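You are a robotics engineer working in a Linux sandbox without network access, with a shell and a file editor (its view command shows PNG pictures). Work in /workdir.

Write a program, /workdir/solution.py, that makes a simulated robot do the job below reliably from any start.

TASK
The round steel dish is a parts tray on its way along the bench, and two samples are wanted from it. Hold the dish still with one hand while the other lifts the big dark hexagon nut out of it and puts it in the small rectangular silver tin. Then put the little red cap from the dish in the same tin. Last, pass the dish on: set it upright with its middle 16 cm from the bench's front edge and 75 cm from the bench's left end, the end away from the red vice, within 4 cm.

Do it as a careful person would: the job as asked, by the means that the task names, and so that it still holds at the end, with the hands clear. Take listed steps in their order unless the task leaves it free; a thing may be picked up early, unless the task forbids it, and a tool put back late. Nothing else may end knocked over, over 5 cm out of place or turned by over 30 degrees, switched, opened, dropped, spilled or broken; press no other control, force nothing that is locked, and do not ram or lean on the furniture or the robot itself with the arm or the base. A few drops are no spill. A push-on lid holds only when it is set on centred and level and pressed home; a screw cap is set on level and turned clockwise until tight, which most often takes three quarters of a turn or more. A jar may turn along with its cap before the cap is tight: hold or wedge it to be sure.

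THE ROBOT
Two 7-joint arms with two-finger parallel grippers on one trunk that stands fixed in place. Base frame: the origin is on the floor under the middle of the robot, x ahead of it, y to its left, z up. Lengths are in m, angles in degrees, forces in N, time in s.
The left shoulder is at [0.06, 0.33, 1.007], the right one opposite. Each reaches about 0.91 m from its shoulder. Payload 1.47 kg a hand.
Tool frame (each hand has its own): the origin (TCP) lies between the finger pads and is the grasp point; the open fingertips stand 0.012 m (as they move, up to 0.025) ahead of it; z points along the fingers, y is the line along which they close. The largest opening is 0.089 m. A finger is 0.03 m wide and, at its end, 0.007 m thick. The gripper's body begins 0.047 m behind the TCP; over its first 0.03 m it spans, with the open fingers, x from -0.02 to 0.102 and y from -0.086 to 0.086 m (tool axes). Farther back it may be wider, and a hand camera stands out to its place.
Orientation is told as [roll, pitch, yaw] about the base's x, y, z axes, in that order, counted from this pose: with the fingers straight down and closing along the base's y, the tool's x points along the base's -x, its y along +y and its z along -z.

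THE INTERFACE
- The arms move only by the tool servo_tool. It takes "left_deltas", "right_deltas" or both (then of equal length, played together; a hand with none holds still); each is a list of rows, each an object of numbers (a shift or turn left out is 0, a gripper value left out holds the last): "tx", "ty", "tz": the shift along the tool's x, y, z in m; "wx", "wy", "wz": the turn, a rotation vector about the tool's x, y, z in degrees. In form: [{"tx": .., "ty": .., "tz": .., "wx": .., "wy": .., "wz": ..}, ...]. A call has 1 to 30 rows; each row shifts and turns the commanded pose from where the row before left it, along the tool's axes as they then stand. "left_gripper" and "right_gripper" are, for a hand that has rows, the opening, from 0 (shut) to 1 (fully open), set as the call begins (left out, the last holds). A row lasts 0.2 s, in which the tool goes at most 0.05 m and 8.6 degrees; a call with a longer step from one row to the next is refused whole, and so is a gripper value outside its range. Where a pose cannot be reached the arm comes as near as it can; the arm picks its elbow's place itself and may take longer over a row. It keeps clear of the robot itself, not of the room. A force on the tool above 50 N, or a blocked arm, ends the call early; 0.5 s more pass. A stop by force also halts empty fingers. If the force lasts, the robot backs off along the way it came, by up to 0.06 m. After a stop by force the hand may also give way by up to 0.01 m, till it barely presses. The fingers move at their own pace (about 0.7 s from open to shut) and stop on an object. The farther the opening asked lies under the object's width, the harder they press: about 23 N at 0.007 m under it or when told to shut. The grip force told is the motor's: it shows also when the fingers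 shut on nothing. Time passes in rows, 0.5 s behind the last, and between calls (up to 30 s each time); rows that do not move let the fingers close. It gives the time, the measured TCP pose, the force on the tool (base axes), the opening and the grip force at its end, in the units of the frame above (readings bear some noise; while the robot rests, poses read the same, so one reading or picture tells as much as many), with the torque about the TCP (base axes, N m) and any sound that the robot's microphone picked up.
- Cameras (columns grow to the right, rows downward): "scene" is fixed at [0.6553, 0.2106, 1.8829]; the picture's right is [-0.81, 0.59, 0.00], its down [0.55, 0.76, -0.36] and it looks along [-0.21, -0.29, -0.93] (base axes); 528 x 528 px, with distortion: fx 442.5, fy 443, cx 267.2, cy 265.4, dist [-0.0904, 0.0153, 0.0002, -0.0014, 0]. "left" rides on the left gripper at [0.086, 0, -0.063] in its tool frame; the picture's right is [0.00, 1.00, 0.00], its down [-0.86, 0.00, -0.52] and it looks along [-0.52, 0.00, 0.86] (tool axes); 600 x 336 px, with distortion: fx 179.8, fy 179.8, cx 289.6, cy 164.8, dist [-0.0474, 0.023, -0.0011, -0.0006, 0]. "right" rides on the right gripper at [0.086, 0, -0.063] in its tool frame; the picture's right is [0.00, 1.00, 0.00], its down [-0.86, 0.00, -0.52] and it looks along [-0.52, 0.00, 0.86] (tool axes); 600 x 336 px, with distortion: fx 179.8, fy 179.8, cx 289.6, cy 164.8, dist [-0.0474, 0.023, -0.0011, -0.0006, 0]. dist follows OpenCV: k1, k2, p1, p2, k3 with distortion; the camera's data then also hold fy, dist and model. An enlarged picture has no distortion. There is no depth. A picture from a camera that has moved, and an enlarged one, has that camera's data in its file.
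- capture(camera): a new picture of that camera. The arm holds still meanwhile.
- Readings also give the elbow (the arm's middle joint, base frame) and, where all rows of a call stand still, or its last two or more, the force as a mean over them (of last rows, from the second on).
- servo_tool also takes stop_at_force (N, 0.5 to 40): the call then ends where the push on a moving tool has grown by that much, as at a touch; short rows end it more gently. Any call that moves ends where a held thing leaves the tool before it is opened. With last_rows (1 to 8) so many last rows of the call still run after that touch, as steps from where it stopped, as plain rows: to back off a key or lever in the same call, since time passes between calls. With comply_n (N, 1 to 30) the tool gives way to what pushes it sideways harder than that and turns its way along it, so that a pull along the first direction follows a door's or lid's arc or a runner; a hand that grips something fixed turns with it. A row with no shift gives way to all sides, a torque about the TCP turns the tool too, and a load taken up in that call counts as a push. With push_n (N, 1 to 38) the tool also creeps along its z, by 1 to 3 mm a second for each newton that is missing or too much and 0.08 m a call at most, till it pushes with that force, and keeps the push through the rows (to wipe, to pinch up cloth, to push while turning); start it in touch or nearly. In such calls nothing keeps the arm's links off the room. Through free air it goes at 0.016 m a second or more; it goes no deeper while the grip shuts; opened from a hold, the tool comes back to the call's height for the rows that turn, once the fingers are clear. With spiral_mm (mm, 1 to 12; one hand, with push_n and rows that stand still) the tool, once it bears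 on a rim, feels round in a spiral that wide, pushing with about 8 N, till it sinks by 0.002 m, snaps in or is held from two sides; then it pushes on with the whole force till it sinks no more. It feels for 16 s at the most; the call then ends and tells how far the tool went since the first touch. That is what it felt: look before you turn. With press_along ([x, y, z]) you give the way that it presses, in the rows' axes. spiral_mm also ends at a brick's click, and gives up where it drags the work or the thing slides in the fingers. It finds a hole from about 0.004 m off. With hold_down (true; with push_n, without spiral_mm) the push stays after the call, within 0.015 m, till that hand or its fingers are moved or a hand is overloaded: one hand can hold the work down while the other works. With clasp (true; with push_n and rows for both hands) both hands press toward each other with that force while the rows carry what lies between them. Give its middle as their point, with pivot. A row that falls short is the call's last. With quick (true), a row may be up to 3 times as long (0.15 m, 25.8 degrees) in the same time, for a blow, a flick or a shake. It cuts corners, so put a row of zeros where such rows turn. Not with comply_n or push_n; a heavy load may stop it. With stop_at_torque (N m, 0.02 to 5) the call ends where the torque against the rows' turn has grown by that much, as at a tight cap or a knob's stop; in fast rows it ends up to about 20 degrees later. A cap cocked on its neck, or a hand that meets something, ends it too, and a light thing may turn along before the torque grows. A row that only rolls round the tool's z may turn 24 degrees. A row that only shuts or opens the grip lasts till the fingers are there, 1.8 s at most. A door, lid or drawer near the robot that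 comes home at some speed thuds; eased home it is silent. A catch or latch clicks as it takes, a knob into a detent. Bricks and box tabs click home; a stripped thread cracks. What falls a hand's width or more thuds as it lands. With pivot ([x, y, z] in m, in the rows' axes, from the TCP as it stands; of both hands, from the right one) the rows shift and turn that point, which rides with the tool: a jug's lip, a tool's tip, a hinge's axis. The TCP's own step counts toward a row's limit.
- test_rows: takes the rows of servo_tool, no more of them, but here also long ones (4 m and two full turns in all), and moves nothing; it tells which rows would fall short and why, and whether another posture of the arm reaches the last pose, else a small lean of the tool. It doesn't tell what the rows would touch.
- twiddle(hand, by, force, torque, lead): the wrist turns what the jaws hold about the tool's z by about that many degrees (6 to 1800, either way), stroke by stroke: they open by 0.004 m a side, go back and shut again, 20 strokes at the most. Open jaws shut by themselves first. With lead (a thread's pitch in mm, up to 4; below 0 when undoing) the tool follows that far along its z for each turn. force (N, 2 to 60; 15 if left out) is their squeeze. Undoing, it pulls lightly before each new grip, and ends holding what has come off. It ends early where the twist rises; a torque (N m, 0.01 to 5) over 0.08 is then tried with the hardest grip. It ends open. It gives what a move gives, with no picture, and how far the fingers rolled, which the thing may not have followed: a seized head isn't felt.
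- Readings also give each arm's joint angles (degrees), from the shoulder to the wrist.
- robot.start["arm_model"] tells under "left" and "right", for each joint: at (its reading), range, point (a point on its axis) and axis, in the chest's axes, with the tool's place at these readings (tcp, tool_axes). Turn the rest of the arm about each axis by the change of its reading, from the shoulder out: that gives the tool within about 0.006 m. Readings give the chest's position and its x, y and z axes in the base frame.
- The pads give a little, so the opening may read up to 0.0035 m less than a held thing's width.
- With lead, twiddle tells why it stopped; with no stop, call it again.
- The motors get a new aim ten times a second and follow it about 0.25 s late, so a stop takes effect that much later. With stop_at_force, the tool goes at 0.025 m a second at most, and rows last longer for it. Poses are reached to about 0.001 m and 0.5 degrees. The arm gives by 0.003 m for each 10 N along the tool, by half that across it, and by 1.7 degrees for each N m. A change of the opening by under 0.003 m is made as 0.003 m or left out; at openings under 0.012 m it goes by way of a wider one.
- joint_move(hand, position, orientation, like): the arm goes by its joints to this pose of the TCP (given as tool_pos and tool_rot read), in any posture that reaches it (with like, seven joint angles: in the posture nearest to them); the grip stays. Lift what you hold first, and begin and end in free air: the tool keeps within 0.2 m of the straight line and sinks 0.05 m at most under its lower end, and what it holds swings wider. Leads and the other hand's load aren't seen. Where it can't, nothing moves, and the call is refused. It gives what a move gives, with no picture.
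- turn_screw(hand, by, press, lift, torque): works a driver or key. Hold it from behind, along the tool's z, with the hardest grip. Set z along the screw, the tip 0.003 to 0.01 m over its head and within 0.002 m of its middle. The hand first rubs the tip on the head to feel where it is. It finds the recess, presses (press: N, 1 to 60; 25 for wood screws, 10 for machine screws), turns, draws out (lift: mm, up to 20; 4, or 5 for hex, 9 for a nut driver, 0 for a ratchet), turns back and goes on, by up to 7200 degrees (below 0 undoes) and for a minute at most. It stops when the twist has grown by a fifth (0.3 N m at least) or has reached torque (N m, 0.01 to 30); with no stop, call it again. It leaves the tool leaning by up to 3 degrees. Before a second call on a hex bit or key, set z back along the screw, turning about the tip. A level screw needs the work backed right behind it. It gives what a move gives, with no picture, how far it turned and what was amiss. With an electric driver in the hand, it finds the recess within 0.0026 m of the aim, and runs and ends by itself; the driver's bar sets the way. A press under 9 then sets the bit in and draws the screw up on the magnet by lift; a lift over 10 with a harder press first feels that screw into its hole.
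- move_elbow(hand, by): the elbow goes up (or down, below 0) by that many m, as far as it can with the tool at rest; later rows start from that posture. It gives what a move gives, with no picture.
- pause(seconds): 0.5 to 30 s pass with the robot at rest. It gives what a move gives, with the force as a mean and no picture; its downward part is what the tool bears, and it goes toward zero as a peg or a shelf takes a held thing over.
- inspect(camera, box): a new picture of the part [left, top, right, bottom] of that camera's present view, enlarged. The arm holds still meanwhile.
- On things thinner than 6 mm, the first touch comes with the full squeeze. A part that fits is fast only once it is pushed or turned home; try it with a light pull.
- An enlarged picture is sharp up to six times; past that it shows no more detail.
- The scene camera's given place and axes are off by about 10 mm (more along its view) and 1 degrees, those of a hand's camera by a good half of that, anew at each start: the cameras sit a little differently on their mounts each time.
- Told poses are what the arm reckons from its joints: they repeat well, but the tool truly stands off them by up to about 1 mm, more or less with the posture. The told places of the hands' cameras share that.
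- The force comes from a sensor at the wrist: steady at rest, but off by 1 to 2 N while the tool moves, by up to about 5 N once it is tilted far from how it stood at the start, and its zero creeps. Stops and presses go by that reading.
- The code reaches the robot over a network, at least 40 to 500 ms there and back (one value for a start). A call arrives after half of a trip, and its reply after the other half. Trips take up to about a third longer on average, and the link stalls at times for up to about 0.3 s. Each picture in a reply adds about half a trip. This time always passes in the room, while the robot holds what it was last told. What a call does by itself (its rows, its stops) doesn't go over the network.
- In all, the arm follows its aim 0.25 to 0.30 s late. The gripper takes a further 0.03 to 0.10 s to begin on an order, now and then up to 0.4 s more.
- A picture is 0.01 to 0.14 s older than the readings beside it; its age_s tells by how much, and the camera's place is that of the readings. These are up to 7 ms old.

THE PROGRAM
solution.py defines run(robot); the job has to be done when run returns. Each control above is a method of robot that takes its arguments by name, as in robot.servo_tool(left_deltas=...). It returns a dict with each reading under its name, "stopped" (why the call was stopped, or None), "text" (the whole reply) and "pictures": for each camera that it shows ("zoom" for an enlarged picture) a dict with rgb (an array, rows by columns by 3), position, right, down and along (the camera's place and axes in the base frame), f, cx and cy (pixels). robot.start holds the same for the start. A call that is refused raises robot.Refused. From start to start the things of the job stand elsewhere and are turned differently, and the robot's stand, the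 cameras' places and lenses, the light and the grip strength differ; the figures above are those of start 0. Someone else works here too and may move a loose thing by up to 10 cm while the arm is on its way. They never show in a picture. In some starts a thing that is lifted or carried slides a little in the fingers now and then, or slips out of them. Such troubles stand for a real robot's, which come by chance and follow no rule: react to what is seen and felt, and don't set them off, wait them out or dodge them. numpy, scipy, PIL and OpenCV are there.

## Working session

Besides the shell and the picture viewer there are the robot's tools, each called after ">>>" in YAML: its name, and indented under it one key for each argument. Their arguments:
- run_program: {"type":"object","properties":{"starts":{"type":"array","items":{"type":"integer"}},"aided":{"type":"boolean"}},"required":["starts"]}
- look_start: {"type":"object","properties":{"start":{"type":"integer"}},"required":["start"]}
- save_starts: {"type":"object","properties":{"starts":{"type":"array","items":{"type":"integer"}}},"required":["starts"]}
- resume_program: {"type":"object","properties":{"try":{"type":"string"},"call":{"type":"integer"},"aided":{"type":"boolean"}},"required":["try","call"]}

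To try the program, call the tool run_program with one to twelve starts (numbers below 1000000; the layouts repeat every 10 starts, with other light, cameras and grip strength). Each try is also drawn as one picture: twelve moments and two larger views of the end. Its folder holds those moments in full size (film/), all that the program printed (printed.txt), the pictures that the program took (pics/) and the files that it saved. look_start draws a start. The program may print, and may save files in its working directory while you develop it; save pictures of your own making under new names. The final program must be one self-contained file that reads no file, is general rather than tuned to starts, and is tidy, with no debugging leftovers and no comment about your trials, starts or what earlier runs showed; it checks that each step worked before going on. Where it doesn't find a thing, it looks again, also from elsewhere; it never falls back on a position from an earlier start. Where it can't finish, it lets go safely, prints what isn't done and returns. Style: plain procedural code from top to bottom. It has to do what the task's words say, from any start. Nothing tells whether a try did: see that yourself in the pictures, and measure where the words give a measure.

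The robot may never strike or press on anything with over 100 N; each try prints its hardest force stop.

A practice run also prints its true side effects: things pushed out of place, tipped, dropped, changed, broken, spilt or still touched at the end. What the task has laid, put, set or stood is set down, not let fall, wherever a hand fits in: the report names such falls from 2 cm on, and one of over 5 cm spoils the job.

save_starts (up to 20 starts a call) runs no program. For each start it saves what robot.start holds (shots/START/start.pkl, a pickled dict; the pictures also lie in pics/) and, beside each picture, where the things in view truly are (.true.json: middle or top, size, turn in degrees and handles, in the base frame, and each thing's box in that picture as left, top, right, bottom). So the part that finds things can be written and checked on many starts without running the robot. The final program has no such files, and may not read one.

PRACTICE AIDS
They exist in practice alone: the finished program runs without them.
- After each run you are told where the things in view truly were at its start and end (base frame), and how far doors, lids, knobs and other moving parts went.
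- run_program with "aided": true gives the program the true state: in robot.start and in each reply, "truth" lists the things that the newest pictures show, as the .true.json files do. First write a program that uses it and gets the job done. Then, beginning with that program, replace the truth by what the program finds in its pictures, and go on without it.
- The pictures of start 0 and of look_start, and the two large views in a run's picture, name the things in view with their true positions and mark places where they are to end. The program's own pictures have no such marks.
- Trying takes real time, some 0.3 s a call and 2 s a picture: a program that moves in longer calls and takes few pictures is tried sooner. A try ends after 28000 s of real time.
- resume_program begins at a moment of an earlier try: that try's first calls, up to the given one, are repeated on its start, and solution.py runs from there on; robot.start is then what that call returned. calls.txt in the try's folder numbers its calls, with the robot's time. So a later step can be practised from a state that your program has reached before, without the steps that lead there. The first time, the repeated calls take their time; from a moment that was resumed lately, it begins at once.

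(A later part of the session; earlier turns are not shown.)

>>> run_program:
  starts: [4010,4121,4232,4343,4454,4565,4676,4787,4898,4909,5011,5124]

```text
start 4010: the program ran to its end; ended at 188 s after 93 calls; force stops 0; side effects: none; picture: runs/029_start4010/film.png
truly, at the start (base frame, m): steel parts dish middle [0.68, 0.0, 0.951], turned -90.0 degrees; head nut middle [0.688, -0.012, 0.954], turned -90.0 degrees; small rocker cover middle [0.582, -0.343, 0.95], turned 116.0 degrees; dust cap middle [0.655, 0.02, 0.951], turned -90.0 degrees; workbench front edge top [0.645, 0.05, 0.93], turned -90.0 degrees
truly, at the end (base frame, m): steel parts dish middle [0.682, 0.239, 0.951], turned -90.0 degrees; head nut middle [0.601, -0.333, 0.944], turned -92.0 degrees; small rocker cover middle [0.582, -0.343, 0.95], turned 116.0 degrees; dust cap middle [0.565, -0.352, 0.941], turned -122.0 degrees; workbench front edge top [0.645, 0.05, 0.93], turned -90.0 degrees; spanner drawer middle [0.671, -0.285, 0.8], slid to 0.0 (shut 0.0, open 0.34); wire brush middle [0.821, 0.34, 0.948], turned -87.0 degrees
truly, parts that move: spanner drawer slides from 0 (shut) to 340 (open) mm: 0 at the start, 0 to 0 on the way, 0 at the end; socket drawer slides from 0 (shut) to 340 (open) mm: 0 at the start, 0 to 0 on the way, 0 at the end
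Done: the nut and the cap are in the tin, and the dish is passed on.

start 4121: the program ran to its end; ended at 208 s after 94 calls; force stops 0; side effects: none; picture: runs/029_start4121/film.png
truly, at the start (base frame, m): steel parts dish middle [0.68, -0.1, 0.951], turned -90.0 degrees; head nut middle [0.688, -0.112, 0.954], turned -90.0 degrees; small rocker cover middle [0.609, -0.501, 0.95], turned 114.0 degrees; dust cap middle [0.655, -0.08, 0.951], turned -90.0 degrees; workbench front edge top [0.645, -0.05, 0.93], turned -90.0 degrees
truly, at the end (base frame, m): steel parts dish middle [0.682, 0.137, 0.951], turned -91.0 degrees; head nut middle [0.628, -0.493, 0.944], turned -158.0 degrees; small rocker cover middle [0.609, -0.501, 0.95], turned 113.0 degrees; dust cap middle [0.592, -0.506, 0.941], turned -39.0 degrees; workbench front edge top [0.645, -0.05, 0.93], turned -90.0 degrees; spanner drawer middle [0.671, -0.385, 0.8], slid to 0.0 (shut 0.0, open 0.34)
truly, parts that move: spanner drawer slides from 0 (shut) to 340 (open) mm: 0 at the start, 0 to 0 on the way, 0 at the end; lamp switch turns from -12 (shut) to 12 (open) degrees: 12 at the start, 12 to 12 on the way, 12 at the end
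Done: the nut and the cap are in the tin, and the dish is passed on.

start 4232: the program ran to its end; ended at 215 s after 98 calls; force stops 0; side effects: none; picture: runs/029_start4232/film.png
truly, at the start (base frame, m): steel parts dish middle [0.58, -0.1, 0.951], turned -90.0 degrees; head nut middle [0.588, -0.112, 0.954], turned -90.0 degrees; small rocker cover middle [0.51, -0.399, 0.95], turned -94.0 degrees; dust cap middle [0.555, -0.08, 0.951], turned -90.0 degrees; workbench front edge top [0.545, -0.05, 0.93], turned -90.0 degrees
truly, at the end (base frame, m): steel parts dish middle [0.584, 0.136, 0.951], turned -92.0 degrees; head nut middle [0.492, -0.397, 0.944], turned 171.0 degrees; small rocker cover middle [0.51, -0.399, 0.95], turned -94.0 degrees; dust cap middle [0.531, -0.401, 0.941], turned -74.0 degrees; workbench front edge top [0.545, -0.05, 0.93], turned -90.0 degrees; wire brush middle [0.721, 0.24, 0.948], turned -87.0 degrees; spanner drawer middle [0.572, -0.385, 0.8], slid to 0.0 (shut 0.0, open 0.34); rubber mallet middle [0.745, -0.1, 0.959], turned -86.0 degrees; inlet valve middle [0.775, -0.53, 1.024], turned -90.0 degrees
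truly, parts that move: spanner drawer slides from 0 (shut) to 340 (open) mm: 0 at the start, 0 to 0 on the way, 0 at the end; gauge plunger slides from 0 (shut) to 10 (open) mm: 2 at the start, 2 to 2 on the way, 2 at the end; lamp switch turns from -12 (shut) to 12 (open) degrees: 12 at the start, 12 to 12 on the way, 12 at the end; reel drum turns from 0 (shut) to 360 (open) degrees: -0 at the start, -0 to -0 on the way, -0 at the end
Done: the nut and the cap are in the tin, and the dish is passed on.

start 4343: the program ran to its end; ended at 208 s after 97 calls; force stops 0; side effects: none; picture: runs/029_start4343/film.png
truly, at the start (base frame, m): steel parts dish middle [0.63, -0.05, 0.951], turned -90.0 degrees; head nut middle [0.638, -0.062, 0.954], turned -90.0 degrees; small rocker cover middle [0.677, -0.388, 0.95], turned -17.0 degrees; dust cap middle [0.605, -0.03, 0.951], turned -90.0 degrees; workbench front edge top [0.595, 0.0, 0.93], turned -90.0 degrees
truly, at the end (base frame, m): steel parts dish middle [0.633, 0.188, 0.951], turned -91.0 degrees; head nut middle [0.671, -0.407, 0.944], turned -106.0 degrees; small rocker cover middle [0.677, -0.388, 0.95], turned -17.0 degrees; dust cap middle [0.683, -0.37, 0.941], turned 14.0 degrees; workbench front edge top [0.595, 0.0, 0.93], turned -90.0 degrees; spanner drawer middle [0.621, -0.335, 0.8], slid to 0.0 (shut 0.0, open 0.34); wire brush middle [0.771, 0.29, 0.948], turned -87.0 degrees; rubber mallet middle [0.795, -0.05, 0.959], turned -86.0 degrees
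truly, parts that move: spanner drawer slides from 0 (shut) to 340 (open) mm: 0 at the start, 0 to 0 on the way, 0 at the end; gauge plunger slides from 0 (shut) to 10 (open) mm: 2 at the start, 2 to 2 on the way, 2 at the end; socket drawer slides from 0 (shut) to 340 (open) mm: 0 at the start, 0 to 0 on the way, 0 at the end
Done: the nut and the cap are in the tin, and the dish is passed on.

start 4454: the program ran to its end; ended at 227 s after 124 calls; force stops 0; side effects: none; picture: runs/029_start4454/film.png
truly, at the start (base frame, m): steel parts dish middle [0.68, -0.05, 0.951], turned -90.0 degrees; head nut middle [0.688, -0.062, 0.954], turned -90.0 degrees; small rocker cover middle [0.73, -0.514, 0.95], turned 25.0 degrees; dust cap middle [0.655, -0.03, 0.951], turned -90.0 degrees; workbench front edge top [0.645, 0.0, 0.93], turned -90.0 degrees
truly, at the end (base frame, m): steel parts dish middle [0.681, 0.188, 0.951], turned -89.0 degrees; head nut middle [0.738, -0.532, 0.944], turned 175.0 degrees; small rocker cover middle [0.73, -0.514, 0.95], turned 25.0 degrees; dust cap middle [0.724, -0.496, 0.941], turned 118.0 degrees; workbench front edge top [0.645, 0.0, 0.93], turned -90.0 degrees; spanner drawer middle [0.672, -0.335, 0.8], slid to 0.0 (shut 0.0, open 0.34); wire brush middle [0.821, 0.29, 0.948], turned -87.0 degrees
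truly, parts that move: spanner drawer slides from 0 (shut) to 340 (open) mm: 0 at the start, 0 to 0 on the way, 0 at the end; socket drawer slides from 0 (shut) to 340 (open) mm: 0 at the start, 0 to 0 on the way, 0 at the end
The cap slipped out of the fingers; looking for it.
Done: the nut and the cap are in the tin, and the dish is passed on.

start 4565: the program ran to its end; ended at 187 s after 92 calls; force stops 0; side effects: none; picture: runs/029_start4565/film.png
truly, at the start (base frame, m): steel parts dish middle [0.63, -0.05, 0.951], turned -90.0 degrees; head nut middle [0.638, -0.062, 0.954], turned -90.0 degrees; small rocker cover middle [0.548, -0.381, 0.95], turned 91.0 degrees; dust cap middle [0.605, -0.03, 0.951], turned -90.0 degrees; workbench front edge top [0.595, 0.0, 0.93], turned -90.0 degrees
truly, at the end (base frame, m): steel parts dish middle [0.631, 0.182, 0.951], turned -91.0 degrees; head nut middle [0.57, -0.383, 0.944], turned -176.0 degrees; small rocker cover middle [0.548, -0.381, 0.95], turned 91.0 degrees; dust cap middle [0.53, -0.382, 0.941], turned -57.0 degrees; workbench front edge top [0.595, 0.0, 0.93], turned -90.0 degrees; spanner drawer middle [0.622, -0.335, 0.8], slid to 0.0 (shut 0.0, open 0.34); wire brush middle [0.771, 0.29, 0.948], turned -87.0 degrees; rubber mallet middle [0.795, -0.05, 0.959], turned -86.0 degrees
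truly, parts that move: spanner drawer slides from 0 (shut) to 340 (open) mm: 0 at the start, 0 to 0 on the way, 0 at the end; gauge plunger slides from 0 (shut) to 10 (open) mm: 2 at the start, 2 to 2 on the way, 2 at the end; lamp switch turns from -12 (shut) to 12 (open) degrees: 12 at the start, 12 to 12 on the way, 12 at the end
Done: the nut and the cap are in the tin, and the dish is passed on.

start 4676: the program ran to its end; ended at 182 s after 94 calls; force stops 0; side effects: none; picture: runs/029_start4676/film.png
truly, at the start (base frame, m): steel parts dish middle [0.58, 0.0, 0.951], turned -90.0 degrees; head nut middle [0.588, -0.012, 0.954], turned -90.0 degrees; small rocker cover middle [0.642, -0.324, 0.95], turned 0.0 degrees; dust cap middle [0.555, 0.02, 0.951], turned -90.0 degrees; workbench front edge top [0.545, 0.05, 0.93], turned -90.0 degrees
truly, at the end (base frame, m): steel parts dish middle [0.582, 0.235, 0.951], turned -91.0 degrees; head nut middle [0.643, -0.344, 0.944], turned -90.0 degrees; small rocker cover middle [0.642, -0.324, 0.95], turned 0.0 degrees; dust cap middle [0.641, -0.306, 0.941], turned -153.0 degrees; workbench front edge top [0.545, 0.05, 0.93], turned -90.0 degrees; wire brush middle [0.721, 0.34, 0.948], turned -87.0 degrees; inlet valve middle [0.775, -0.43, 1.024], turned -90.0 degrees; rubber mallet middle [0.745, 0.0, 0.959], turned -86.0 degrees; exhaust valve middle [0.775, -0.52, 1.024], turned -90.0 degrees
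truly, parts that move: spanner drawer slides from 0 (shut) to 340 (open) mm: 0 at the start, 0 to 0 on the way, 0 at the end; gauge plunger slides from 0 (shut) to 10 (open) mm: 2 at the start, 2 to 2 on the way, 2 at the end
Done: the nut and the cap are in the tin, and the dish is passed on.

start 4787: the program ran to its end; ended at 183 s after 93 calls; force stops 0; side effects: none; picture: runs/029_start4787/film.png
truly, at the start (base frame, m): steel parts dish middle [0.68, -0.05, 0.951], turned -90.0 degrees; head nut middle [0.688, -0.062, 0.954], turned -90.0 degrees; small rocker cover middle [0.619, -0.413, 0.95], turned -160.0 degrees; dust cap middle [0.655, -0.03, 0.951], turned -90.0 degrees; workbench front edge top [0.645, 0.0, 0.93], turned -90.0 degrees
truly, at the end (base frame, m): steel parts dish middle [0.68, 0.188, 0.951], turned -90.0 degrees; head nut middle [0.616, -0.401, 0.944], turned -79.0 degrees; small rocker cover middle [0.619, -0.413, 0.95], turned -160.0 degrees; dust cap middle [0.632, -0.434, 0.941], turned -119.0 degrees; workbench front edge top [0.645, 0.0, 0.93], turned -90.0 degrees; spanner drawer middle [0.671, -0.335, 0.8], slid to 0.0 (shut 0.0, open 0.34); wire brush middle [0.821, 0.29, 0.948], turned -87.0 degrees
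truly, parts that move: spanner drawer slides from 0 (shut) to 340 (open) mm: 0 at the start, 0 to 0 on the way, 0 at the end; lamp switch turns from -12 (shut) to 12 (open) degrees: 12 at the start, 12 to 12 on the way, 12 at the end; socket drawer slides from 0 (shut) to 340 (open) mm: 0 at the start, 0 to 0 on the way, 0 at the end
Done: the nut and the cap are in the tin, and the dish is passed on.

start 4898: the program ran to its end; ended at 186 s after 94 calls; force stops 0; side effects: none; picture: runs/029_start4898/film.png
truly, at the start (base frame, m): steel parts dish middle [0.58, -0.05, 0.951], turned -90.0 degrees; head nut middle [0.588, -0.062, 0.954], turned -90.0 degrees; small rocker cover middle [0.589, -0.459, 0.95], turned 153.0 degrees; dust cap middle [0.555, -0.03, 0.951], turned -90.0 degrees; workbench front edge top [0.545, 0.0, 0.93], turned -90.0 degrees; wire brush middle [0.721, 0.29, 0.948], turned -87.0 degrees
truly, at the end (base frame, m): steel parts dish middle [0.581, 0.185, 0.951], turned -94.0 degrees; head nut middle [0.595, -0.448, 0.944], turned -173.0 degrees; small rocker cover middle [0.589, -0.459, 0.95], turned 153.0 degrees; dust cap middle [0.578, -0.481, 0.941], turned -179.0 degrees; workbench front edge top [0.545, 0.0, 0.93], turned -90.0 degrees; wire brush middle [0.721, 0.29, 0.948], turned -87.0 degrees; spanner drawer middle [0.572, -0.335, 0.8], slid to 0.0 (shut 0.0, open 0.34); rubber mallet middle [0.745, -0.05, 0.959], turned -86.0 degrees; inlet valve middle [0.775, -0.48, 1.024], turned -90.0 degrees
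truly, parts that move: spanner drawer slides from 0 (shut) to 340 (open) mm: 0 at the start, 0 to 0 on the way, 0 at the end; gauge plunger slides from 0 (shut) to 10 (open) mm: 2 at the start, 2 to 2 on the way, 2 at the end; socket drawer slides from 0 (shut) to 340 (open) mm: 0 at the start, 0 to 0 on the way, 0 at the end
Done: the nut and the cap are in the tin, and the dish is passed on.

start 4909: the program ran to its end; ended at 220 s after 92 calls; force stops 0; side effects: none; picture: runs/029_start4909/film.png
truly, at the start (base frame, m): steel parts dish middle [0.68, -0.05, 0.951], turned -90.0 degrees; head nut middle [0.688, -0.062, 0.954], turned -90.0 degrees; small rocker cover middle [0.657, -0.336, 0.95], turned 153.0 degrees; dust cap middle [0.655, -0.03, 0.951], turned -90.0 degrees; workbench front edge top [0.645, 0.0, 0.93], turned -90.0 degrees
truly, at the end (base frame, m): steel parts dish middle [0.683, 0.186, 0.951], turned -89.0 degrees; head nut middle [0.667, -0.318, 0.944], turned -60.0 degrees; small rocker cover middle [0.657, -0.336, 0.95], turned 153.0 degrees; dust cap middle [0.653, -0.355, 0.941], turned 176.0 degrees; workbench front edge top [0.645, 0.0, 0.93], turned -90.0 degrees; spanner drawer middle [0.671, -0.335, 0.8], slid to 0.0 (shut 0.0, open 0.34); wire brush middle [0.821, 0.29, 0.948], turned -87.0 degrees
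truly, parts that move: spanner drawer slides from 0 (shut) to 340 (open) mm: 0 at the start, 0 to 0 on the way, 0 at the end; lamp switch turns from -12 (shut) to 12 (open) degrees: 12 at the start, 12 to 12 on the way, 12 at the end
Done: the nut and the cap are in the tin, and the dish is passed on.

start 5011: the program ran to its end; ended at 212 s after 91 calls; force stops 0; side effects: none; picture: runs/029_start5011/film.png
truly, at the start (base frame, m): steel parts dish middle [0.68, -0.1, 0.951], turned -90.0 degrees; head nut middle [0.688, -0.112, 0.954], turned -90.0 degrees; small rocker cover middle [0.609, -0.501, 0.95], turned 114.0 degrees; dust cap middle [0.655, -0.08, 0.951], turned -90.0 degrees; workbench front edge top [0.645, -0.05, 0.93], turned -90.0 degrees; wire brush middle [0.821, 0.24, 0.948], turned -87.0 degrees
truly, at the end (base frame, m): steel parts dish middle [0.68, 0.139, 0.951], turned -91.0 degrees; head nut middle [0.627, -0.491, 0.944], turned -158.0 degrees; small rocker cover middle [0.609, -0.501, 0.95], turned 113.0 degrees; dust cap middle [0.59, -0.509, 0.941], turned -38.0 degrees; workbench front edge top [0.645, -0.05, 0.93], turned -90.0 degrees; spanner drawer middle [0.671, -0.385, 0.8], slid to 0.0 (shut 0.0, open 0.34)
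truly, parts that move: spanner drawer slides from 0 (shut) to 340 (open) mm: 0 at the start, 0 to 0 on the way, 0 at the end; lamp switch turns from -12 (shut) to 12 (open) degrees: 12 at the start, 12 to 12 on the way, 12 at the end
Done: the nut and the cap are in the tin, and the dish is passed on.

start 5124: the program ran to its end; ended at 196 s after 94 calls; force stops 0; side effects: none; picture: runs/029_start5124/film.png
truly, at the start (base frame, m): steel parts dish middle [0.68, -0.05, 0.951], turned -90.0 degrees; head nut middle [0.688, -0.062, 0.954], turned -90.0 degrees; small rocker cover middle [0.73, -0.514, 0.95], turned 25.0 degrees; dust cap middle [0.655, -0.03, 0.951], turned -90.0 degrees; workbench front edge top [0.645, 0.0, 0.93], turned -90.0 degrees
truly, at the end (base frame, m): steel parts dish middle [0.682, 0.187, 0.951], turned -90.0 degrees; head nut middle [0.738, -0.531, 0.944], turned 174.0 degrees; small rocker cover middle [0.73, -0.514, 0.95], turned 25.0 degrees; dust cap middle [0.721, -0.495, 0.941], turned -139.0 degrees; workbench front edge top [0.645, 0.0, 0.93], turned -90.0 degrees; spanner drawer middle [0.671, -0.335, 0.8], slid to 0.0 (shut 0.0, open 0.34); wire brush middle [0.821, 0.29, 0.948], turned -87.0 degrees
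truly, parts that move: spanner drawer slides from 0 (shut) to 340 (open) mm: 0 at the start, 0 to 0 on the way, 0 at the end; socket drawer slides from 0 (shut) to 340 (open) mm: 0 at the start, 0 to 0 on the way, 0 at the end
Done: the nut and the cap are in the tin, and the dish is passed on.
```

View /workdir/runs/029_start4454/film.png

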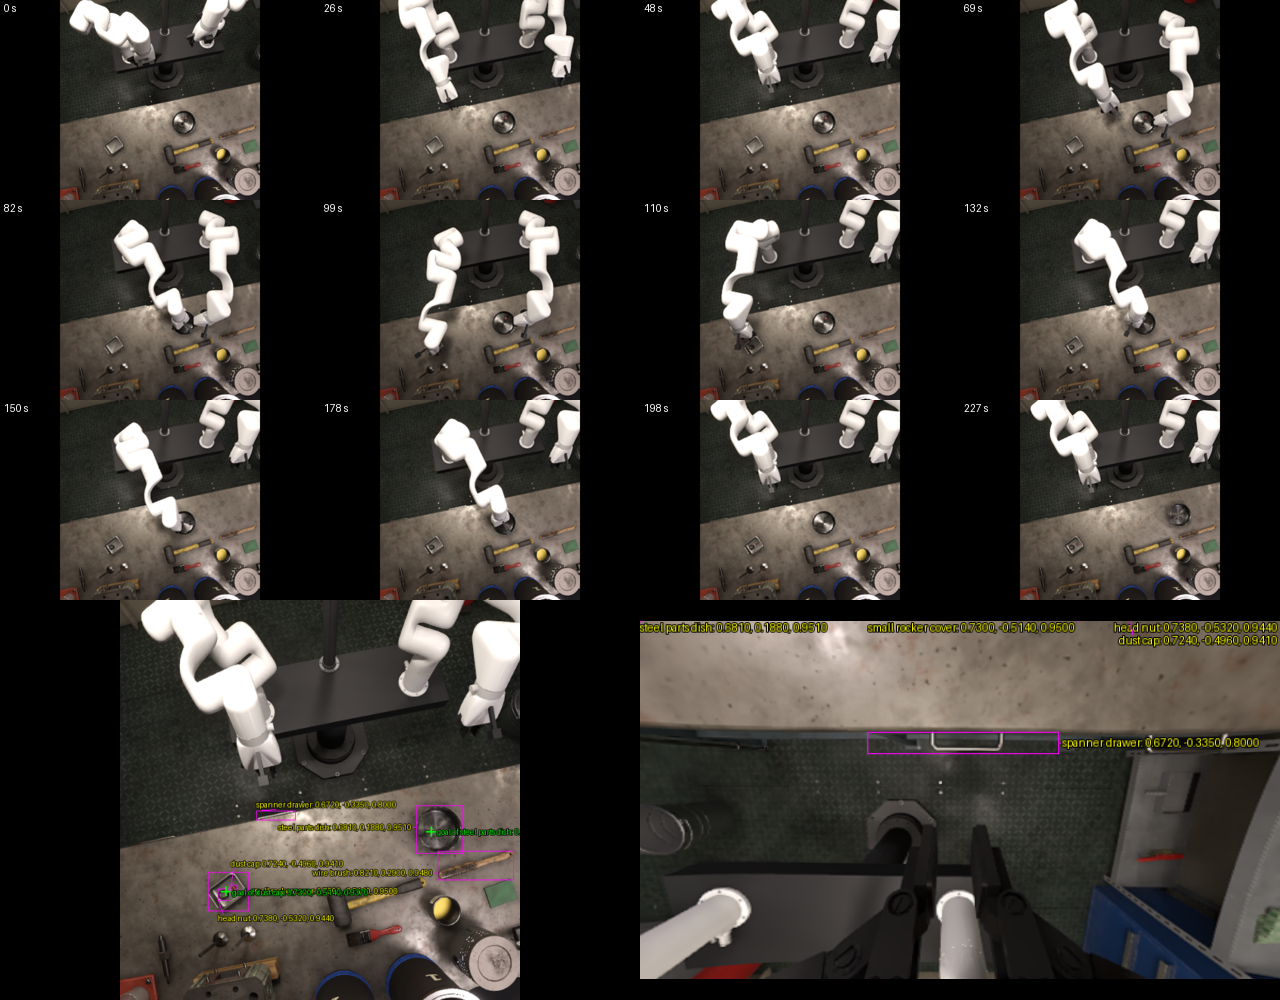

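>>> run_program:
  starts: [16230,27341,38452,49563,50674,61785,72896,83907,94018,105129,216233,327347]

```text
start 16230: the program ran to its end; ended at 208 s after 97 calls; force stops 0; side effects: none; picture: runs/030_start16230/film.png
truly, at the start (base frame, m): steel parts dish middle [0.68, 0.0, 0.951], turned -90.0 degrees; head nut middle [0.688, -0.012, 0.954], turned -90.0 degrees; small rocker cover middle [0.582, -0.343, 0.95], turned 116.0 degrees; dust cap middle [0.655, 0.02, 0.951], turned -90.0 degrees; workbench front edge top [0.645, 0.05, 0.93], turned -90.0 degrees
truly, at the end (base frame, m): steel parts dish middle [0.683, 0.239, 0.951], turned -89.0 degrees; head nut middle [0.603, -0.334, 0.944], turned -92.0 degrees; small rocker cover middle [0.582, -0.343, 0.95], turned 116.0 degrees; dust cap middle [0.566, -0.352, 0.941], turned -43.0 degrees; workbench front edge top [0.645, 0.05, 0.93], turned -90.0 degrees; spanner drawer middle [0.671, -0.285, 0.8], slid to 0.0 (shut 0.0, open 0.34); wire brush middle [0.821, 0.34, 0.948], turned -87.0 degrees
truly, parts that move: spanner drawer slides from 0 (shut) to 340 (open) mm: 0 at the start, 0 to 0 on the way, 0 at the end; socket drawer slides from 0 (shut) to 340 (open) mm: 0 at the start, 0 to 0 on the way, 0 at the end
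Done: the nut and the cap are in the tin, and the dish is passed on.

start 27341: the program ran to its end; ended at 187 s after 94 calls; force stops 0; side effects: none; picture: runs/030_start27341/film.png
truly, at the start (base frame, m): steel parts dish middle [0.68, -0.1, 0.951], turned -90.0 degrees; head nut middle [0.688, -0.112, 0.954], turned -90.0 degrees; small rocker cover middle [0.609, -0.501, 0.95], turned 114.0 degrees; dust cap middle [0.655, -0.08, 0.951], turned -90.0 degrees; workbench front edge top [0.645, -0.05, 0.93], turned -90.0 degrees
truly, at the end (base frame, m): steel parts dish middle [0.683, 0.139, 0.951], turned -91.0 degrees; head nut middle [0.628, -0.494, 0.944], turned -157.0 degrees; small rocker cover middle [0.609, -0.501, 0.95], turned 114.0 degrees; dust cap middle [0.589, -0.509, 0.941], turned -38.0 degrees; workbench front edge top [0.645, -0.05, 0.93], turned -90.0 degrees; spanner drawer middle [0.671, -0.385, 0.8], slid to 0.0 (shut 0.0, open 0.34)
truly, parts that move: spanner drawer slides from 0 (shut) to 340 (open) mm: 0 at the start, 0 to 0 on the way, 0 at the end; lamp switch turns from -12 (shut) to 12 (open) degrees: 12 at the start, 12 to 12 on the way, 12 at the end
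Done: the nut and the cap are in the tin, and the dish is passed on.

start 38452: the program ran to its end; ended at 174 s after 94 calls; force stops 0; side effects: none; picture: runs/030_start38452/film.png
truly, at the start (base frame, m): steel parts dish middle [0.58, -0.1, 0.951], turned -90.0 degrees; head nut middle [0.588, -0.112, 0.954], turned -90.0 degrees; small rocker cover middle [0.51, -0.399, 0.95], turned -94.0 degrees; dust cap middle [0.555, -0.08, 0.951], turned -90.0 degrees; workbench front edge top [0.545, -0.05, 0.93], turned -90.0 degrees; wire brush middle [0.721, 0.24, 0.948], turned -87.0 degrees
truly, at the end (base frame, m): steel parts dish middle [0.582, 0.138, 0.951], turned -88.0 degrees; head nut middle [0.532, -0.402, 0.944], turned -128.0 degrees; small rocker cover middle [0.51, -0.4, 0.95], turned -93.0 degrees; dust cap middle [0.49, -0.399, 0.941], turned -57.0 degrees; workbench front edge top [0.545, -0.05, 0.93], turned -90.0 degrees; wire brush middle [0.721, 0.24, 0.948], turned -87.0 degrees; rubber mallet middle [0.745, -0.1, 0.959], turned -86.0 degrees; inlet valve middle [0.775, -0.53, 1.024], turned -90.0 degrees
truly, parts that move: spanner drawer slides from 0 (shut) to 340 (open) mm: 0 at the start, 0 to 0 on the way, 0 at the end; gauge plunger slides from 0 (shut) to 10 (open) mm: 2 at the start, 2 to 2 on the way, 2 at the end; lamp switch turns from -12 (shut) to 12 (open) degrees: 12 at the start, 12 to 12 on the way, 12 at the end
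Done: the nut and the cap are in the tin, and the dish is passed on.

start 49563: the program ran to its end; ended at 177 s after 93 calls; force stops 0; side effects: none; picture: runs/030_start49563/film.png
truly, at the start (base frame, m): steel parts dish middle [0.63, -0.05, 0.951], turned -90.0 degrees; head nut middle [0.638, -0.062, 0.954], turned -90.0 degrees; small rocker cover middle [0.677, -0.388, 0.95], turned -17.0 degrees; dust cap middle [0.605, -0.03, 0.951], turned -90.0 degrees; workbench front edge top [0.595, 0.0, 0.93], turned -90.0 degrees
truly, at the end (base frame, m): steel parts dish middle [0.632, 0.186, 0.951], turned -91.0 degrees; head nut middle [0.683, -0.369, 0.944], turned -106.0 degrees; small rocker cover middle [0.677, -0.388, 0.95], turned -17.0 degrees; dust cap middle [0.668, -0.405, 0.941], turned 3.0 degrees; workbench front edge top [0.595, 0.0, 0.93], turned -90.0 degrees; spanner drawer middle [0.622, -0.335, 0.8], slid to 0.0 (shut 0.0, open 0.34); wire brush middle [0.771, 0.29, 0.948], turned -87.0 degrees; rubber mallet middle [0.795, -0.05, 0.959], turned -86.0 degrees
truly, parts that move: spanner drawer slides from 0 (shut) to 340 (open) mm: 0 at the start, 0 to 0 on the way, 0 at the end; gauge plunger slides from 0 (shut) to 10 (open) mm: 2 at the start, 2 to 2 on the way, 2 at the end; socket drawer slides from 0 (shut) to 340 (open) mm: 0 at the start, 0 to 0 on the way, 0 at the end
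Done: the nut and the cap are in the tin, and the dish is passed on.

start 50674: the program ran to its end; ended at 193 s after 100 calls; force stops 0; side effects: none; picture: runs/030_start50674/film.png
truly, at the start (base frame, m): steel parts dish middle [0.68, -0.05, 0.951], turned -90.0 degrees; head nut middle [0.688, -0.062, 0.954], turned -90.0 degrees; small rocker cover middle [0.73, -0.514, 0.95], turned 25.0 degrees; dust cap middle [0.655, -0.03, 0.951], turned -90.0 degrees; workbench front edge top [0.645, 0.0, 0.93], turned -90.0 degrees
truly, at the end (base frame, m): steel parts dish middle [0.681, 0.188, 0.951], turned -88.0 degrees; head nut middle [0.738, -0.522, 0.944], turned -165.0 degrees; small rocker cover middle [0.73, -0.514, 0.95], turned 25.0 degrees; dust cap middle [0.719, -0.496, 0.941], turned -140.0 degrees; workbench front edge top [0.645, 0.0, 0.93], turned -90.0 degrees; spanner drawer middle [0.671, -0.335, 0.8], slid to 0.0 (shut 0.0, open 0.34); wire brush middle [0.821, 0.29, 0.948], turned -87.0 degrees
truly, parts that move: spanner drawer slides from 0 (shut) to 340 (open) mm: 0 at the start, 0 to 0 on the way, 0 at the end; socket drawer slides from 0 (shut) to 340 (open) mm: 0 at the start, 0 to 0 on the way, 0 at the end
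Done: the nut and the cap are in the tin, and the dish is passed on.

start 61785: the program ran to its end; ended at 172 s after 94 calls; force stops 0; side effects: none; picture: runs/030_start61785/film.png
truly, at the start (base frame, m): steel parts dish middle [0.63, -0.05, 0.951], turned -90.0 degrees; head nut middle [0.638, -0.062, 0.954], turned -90.0 degrees; small rocker cover middle [0.548, -0.381, 0.95], turned 91.0 degrees; dust cap middle [0.605, -0.03, 0.951], turned -90.0 degrees; workbench front edge top [0.595, 0.0, 0.93], turned -90.0 degrees
truly, at the end (base frame, m): steel parts dish middle [0.631, 0.189, 0.951], turned -90.0 degrees; head nut middle [0.569, -0.38, 0.944], turned 174.0 degrees; small rocker cover middle [0.548, -0.381, 0.95], turned 91.0 degrees; dust cap middle [0.526, -0.382, 0.941], turned -67.0 degrees; workbench front edge top [0.595, 0.0, 0.93], turned -90.0 degrees; spanner drawer middle [0.622, -0.335, 0.8], slid to 0.0 (shut 0.0, open 0.34); wire brush middle [0.771, 0.29, 0.948], turned -87.0 degrees; rubber mallet middle [0.795, -0.05, 0.959], turned -86.0 degrees
truly, parts that move: spanner drawer slides from 0 (shut) to 340 (open) mm: 0 at the start, 0 to 0 on the way, 0 at the end; gauge plunger slides from 0 (shut) to 10 (open) mm: 2 at the start, 2 to 2 on the way, 2 at the end; socket drawer slides from 0 (shut) to 340 (open) mm: 0 at the start, 0 to 0 on the way, 0 at the end
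Done: the nut and the cap are in the tin, and the dish is passed on.

start 72896: the program ran to its end; ended at 180 s after 95 calls; force stops 0; side effects: none; picture: runs/030_start72896/film.png
truly, at the start (base frame, m): steel parts dish middle [0.58, 0.0, 0.951], turned -90.0 degrees; head nut middle [0.588, -0.012, 0.954], turned -90.0 degrees; small rocker cover middle [0.642, -0.324, 0.95], turned 0.0 degrees; dust cap middle [0.555, 0.02, 0.951], turned -90.0 degrees; workbench front edge top [0.545, 0.05, 0.93], turned -90.0 degrees
truly, at the end (base frame, m): steel parts dish middle [0.584, 0.237, 0.951], turned -90.0 degrees; head nut middle [0.644, -0.349, 0.944], turned -90.0 degrees; small rocker cover middle [0.642, -0.324, 0.95], turned 0.0 degrees; dust cap middle [0.645, -0.306, 0.941], turned -145.0 degrees; workbench front edge top [0.545, 0.05, 0.93], turned -90.0 degrees; wire brush middle [0.721, 0.34, 0.948], turned -87.0 degrees; spanner drawer middle [0.571, -0.285, 0.8], slid to 0.0 (shut 0.0, open 0.34); inlet valve middle [0.775, -0.43, 1.024], turned -90.0 degrees; rubber mallet middle [0.745, 0.0, 0.959], turned -86.0 degrees; exhaust valve middle [0.775, -0.52, 1.024], turned -90.0 degrees
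truly, parts that move: spanner drawer slides from 0 (shut) to 340 (open) mm: 0 at the start, 0 to 0 on the way, 0 at the end
Done: the nut and the cap are in the tin, and the dish is passed on.

start 83907: the program ran to its end; ended at 192 s after 105 calls; force stops 0; side effects: none; picture: runs/030_start83907/film.png
truly, at the start (base frame, m): steel parts dish middle [0.68, -0.05, 0.951], turned -90.0 degrees; head nut middle [0.688, -0.062, 0.954], turned -90.0 degrees; small rocker cover middle [0.619, -0.413, 0.95], turned -160.0 degrees; dust cap middle [0.655, -0.03, 0.951], turned -90.0 degrees; workbench front edge top [0.645, 0.0, 0.93], turned -90.0 degrees
truly, at the end (base frame, m): steel parts dish middle [0.689, 0.18, 0.951], turned -79.0 degrees; head nut middle [0.628, -0.433, 0.944], turned 172.0 degrees; small rocker cover middle [0.619, -0.413, 0.95], turned -160.0 degrees; dust cap middle [0.61, -0.392, 0.941], turned 115.0 degrees; workbench front edge top [0.645, 0.0, 0.93], turned -90.0 degrees; spanner drawer middle [0.672, -0.335, 0.8], slid to 0.0 (shut 0.0, open 0.34); wire brush middle [0.821, 0.29, 0.948], turned -87.0 degrees
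truly, parts that move: spanner drawer slides from 0 (shut) to 340 (open) mm: 0 at the start, 0 to 0 on the way, 0 at the end
The cap slipped out of the fingers; looking for it.
Done: the nut and the cap are in the tin, and the dish is passed on.

start 94018: the program ran to its end; ended at 198 s after 100 calls; force stops 0; side effects: none; picture: runs/030_start94018/film.png
truly, at the start (base frame, m): steel parts dish middle [0.58, -0.05, 0.951], turned -90.0 degrees; head nut middle [0.588, -0.062, 0.954], turned -90.0 degrees; small rocker cover middle [0.589, -0.459, 0.95], turned 153.0 degrees; dust cap middle [0.555, -0.03, 0.951], turned -90.0 degrees; workbench front edge top [0.545, 0.0, 0.93], turned -90.0 degrees
truly, at the end (base frame, m): steel parts dish middle [0.583, 0.187, 0.951], turned -94.0 degrees; head nut middle [0.599, -0.442, 0.944], turned -124.0 degrees; small rocker cover middle [0.589, -0.459, 0.95], turned 153.0 degrees; dust cap middle [0.581, -0.477, 0.941], turned -5.0 degrees; workbench front edge top [0.545, 0.0, 0.93], turned -90.0 degrees; wire brush middle [0.721, 0.29, 0.948], turned -87.0 degrees; rubber mallet middle [0.745, -0.05, 0.959], turned -86.0 degrees; inlet valve middle [0.775, -0.48, 1.024], turned -90.0 degrees
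truly, parts that move: spanner drawer slides from 0 (shut) to 340 (open) mm: 0 at the start, 0 to 0 on the way, 0 at the end; gauge plunger slides from 0 (shut) to 10 (open) mm: 2 at the start, 2 to 2 on the way, 2 at the end
Done: the nut and the cap are in the tin, and the dish is passed on.

start 105129: the program ran to its end; ended at 267 s after 120 calls; force stops 0; side effects: none; picture: runs/030_start105129/film.png
truly, at the start (base frame, m): steel parts dish middle [0.68, -0.05, 0.951], turned -90.0 degrees; head nut middle [0.688, -0.062, 0.954], turned -90.0 degrees; small rocker cover middle [0.657, -0.336, 0.95], turned 153.0 degrees; dust cap middle [0.655, -0.03, 0.951], turned -90.0 degrees; workbench front edge top [0.645, 0.0, 0.93], turned -90.0 degrees
truly, at the end (base frame, m): steel parts dish middle [0.68, 0.19, 0.951], turned -92.0 degrees; head nut middle [0.667, -0.318, 0.944], turned -120.0 degrees; small rocker cover middle [0.657, -0.336, 0.95], turned 153.0 degrees; dust cap middle [0.646, -0.355, 0.941], turned 106.0 degrees; workbench front edge top [0.645, 0.0, 0.93], turned -90.0 degrees; spanner drawer middle [0.671, -0.335, 0.8], slid to 0.0 (shut 0.0, open 0.34); wire brush middle [0.821, 0.29, 0.948], turned -87.0 degrees
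truly, parts that move: spanner drawer slides from 0 (shut) to 340 (open) mm: 0 at the start, 0 to 0 on the way, 0 at the end; lamp switch turns from -12 (shut) to 12 (open) degrees: 12 at the start, 12 to 12 on the way, 12 at the end
The cap slipped out of the fingers; looking for it.
Done: the nut and the cap are in the tin, and the dish is passed on.

start 216233: the program ran to its end; ended at 194 s after 94 calls; force stops 0; side effects: none; picture: runs/030_start216233/film.png
truly, at the start (base frame, m): steel parts dish middle [0.63, -0.05, 0.951], turned -90.0 degrees; head nut middle [0.638, -0.062, 0.954], turned -90.0 degrees; small rocker cover middle [0.677, -0.388, 0.95], turned -17.0 degrees; dust cap middle [0.605, -0.03, 0.951], turned -90.0 degrees; workbench front edge top [0.595, 0.0, 0.93], turned -90.0 degrees
truly, at the end (base frame, m): steel parts dish middle [0.631, 0.183, 0.951], turned -91.0 degrees; head nut middle [0.683, -0.368, 0.944], turned -115.0 degrees; small rocker cover middle [0.677, -0.388, 0.95], turned -17.0 degrees; dust cap middle [0.67, -0.407, 0.941], turned 13.0 degrees; workbench front edge top [0.595, 0.0, 0.93], turned -90.0 degrees; spanner drawer middle [0.622, -0.335, 0.8], slid to 0.0 (shut 0.0, open 0.34); wire brush middle [0.771, 0.29, 0.948], turned -87.0 degrees; rubber mallet middle [0.795, -0.05, 0.959], turned -86.0 degrees
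truly, parts that move: spanner drawer slides from 0 (shut) to 340 (open) mm: 0 at the start, 0 to 0 on the way, 0 at the end; gauge plunger slides from 0 (shut) to 10 (open) mm: 2 at the start, 2 to 2 on the way, 2 at the end
Done: the nut and the cap are in the tin, and the dish is passed on.

start 327347: the program ran to its end; ended at 203 s after 102 calls; force stops 0; side effects: none; picture: runs/030_start327347/film.png
truly, at the start (base frame, m): steel parts dish middle [0.68, -0.05, 0.951], turned -90.0 degrees; head nut middle [0.688, -0.062, 0.954], turned -90.0 degrees; small rocker cover middle [0.619, -0.413, 0.95], turned -160.0 degrees; dust cap middle [0.655, -0.03, 0.951], turned -90.0 degrees; workbench front edge top [0.645, 0.0, 0.93], turned -90.0 degrees
truly, at the end (base frame, m): steel parts dish middle [0.682, 0.188, 0.951], turned -91.0 degrees; head nut middle [0.626, -0.435, 0.944], turned 172.0 degrees; small rocker cover middle [0.619, -0.413, 0.95], turned -160.0 degrees; dust cap middle [0.613, -0.397, 0.941], turned -154.0 degrees; workbench front edge top [0.645, 0.0, 0.93], turned -90.0 degrees; spanner drawer middle [0.671, -0.335, 0.8], slid to 0.0 (shut 0.0, open 0.34); wire brush middle [0.821, 0.29, 0.948], turned -87.0 degrees
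truly, parts that move: spanner drawer slides from 0 (shut) to 340 (open) mm: 0 at the start, 0 to 0 on the way, 0 at the end
Done: the nut and the cap are in the tin, and the dish is passed on.
```

```bash
cd /workdir && cmp solution.py my/final_v2.py && echo unchanged; grep -cE 'DBG|truth|open\(|pickle|HARNESS' solution.py; grep -n 'print(' solution.py; python3 - <<'EOF'
import ast,re
s=open('/workdir/solution.py').read();t=ast.parse(s)
names=[n.name for n in t.body if isinstance(n,ast.FunctionDef)]+[x.id for n in t.body if isinstance(n,ast.Assign) for g in n.targets for x in ast.walk(g) if isinstance(x,ast.Name)]
print('unused:',[n for n in names if len(re.findall(r'\b'+n+r'\b',s))<2])
EOF
grep -l slipped runs/029*/printed.txt runs/030*/printed.txt
```

```text
unchanged
0
1127:                    print(f"The {name} slipped out of the fingers; looking for it.")
1191:        print("Done: the nut and the cap are in the tin, and the dish is passed on.")
1193:        print(f"Not done: {', '.join(to_do)} ({trouble}).")
unused: []
runs/029_start4454/printed.txt
runs/030_start105129/printed.txt
runs/030_start83907/printed.txt
```

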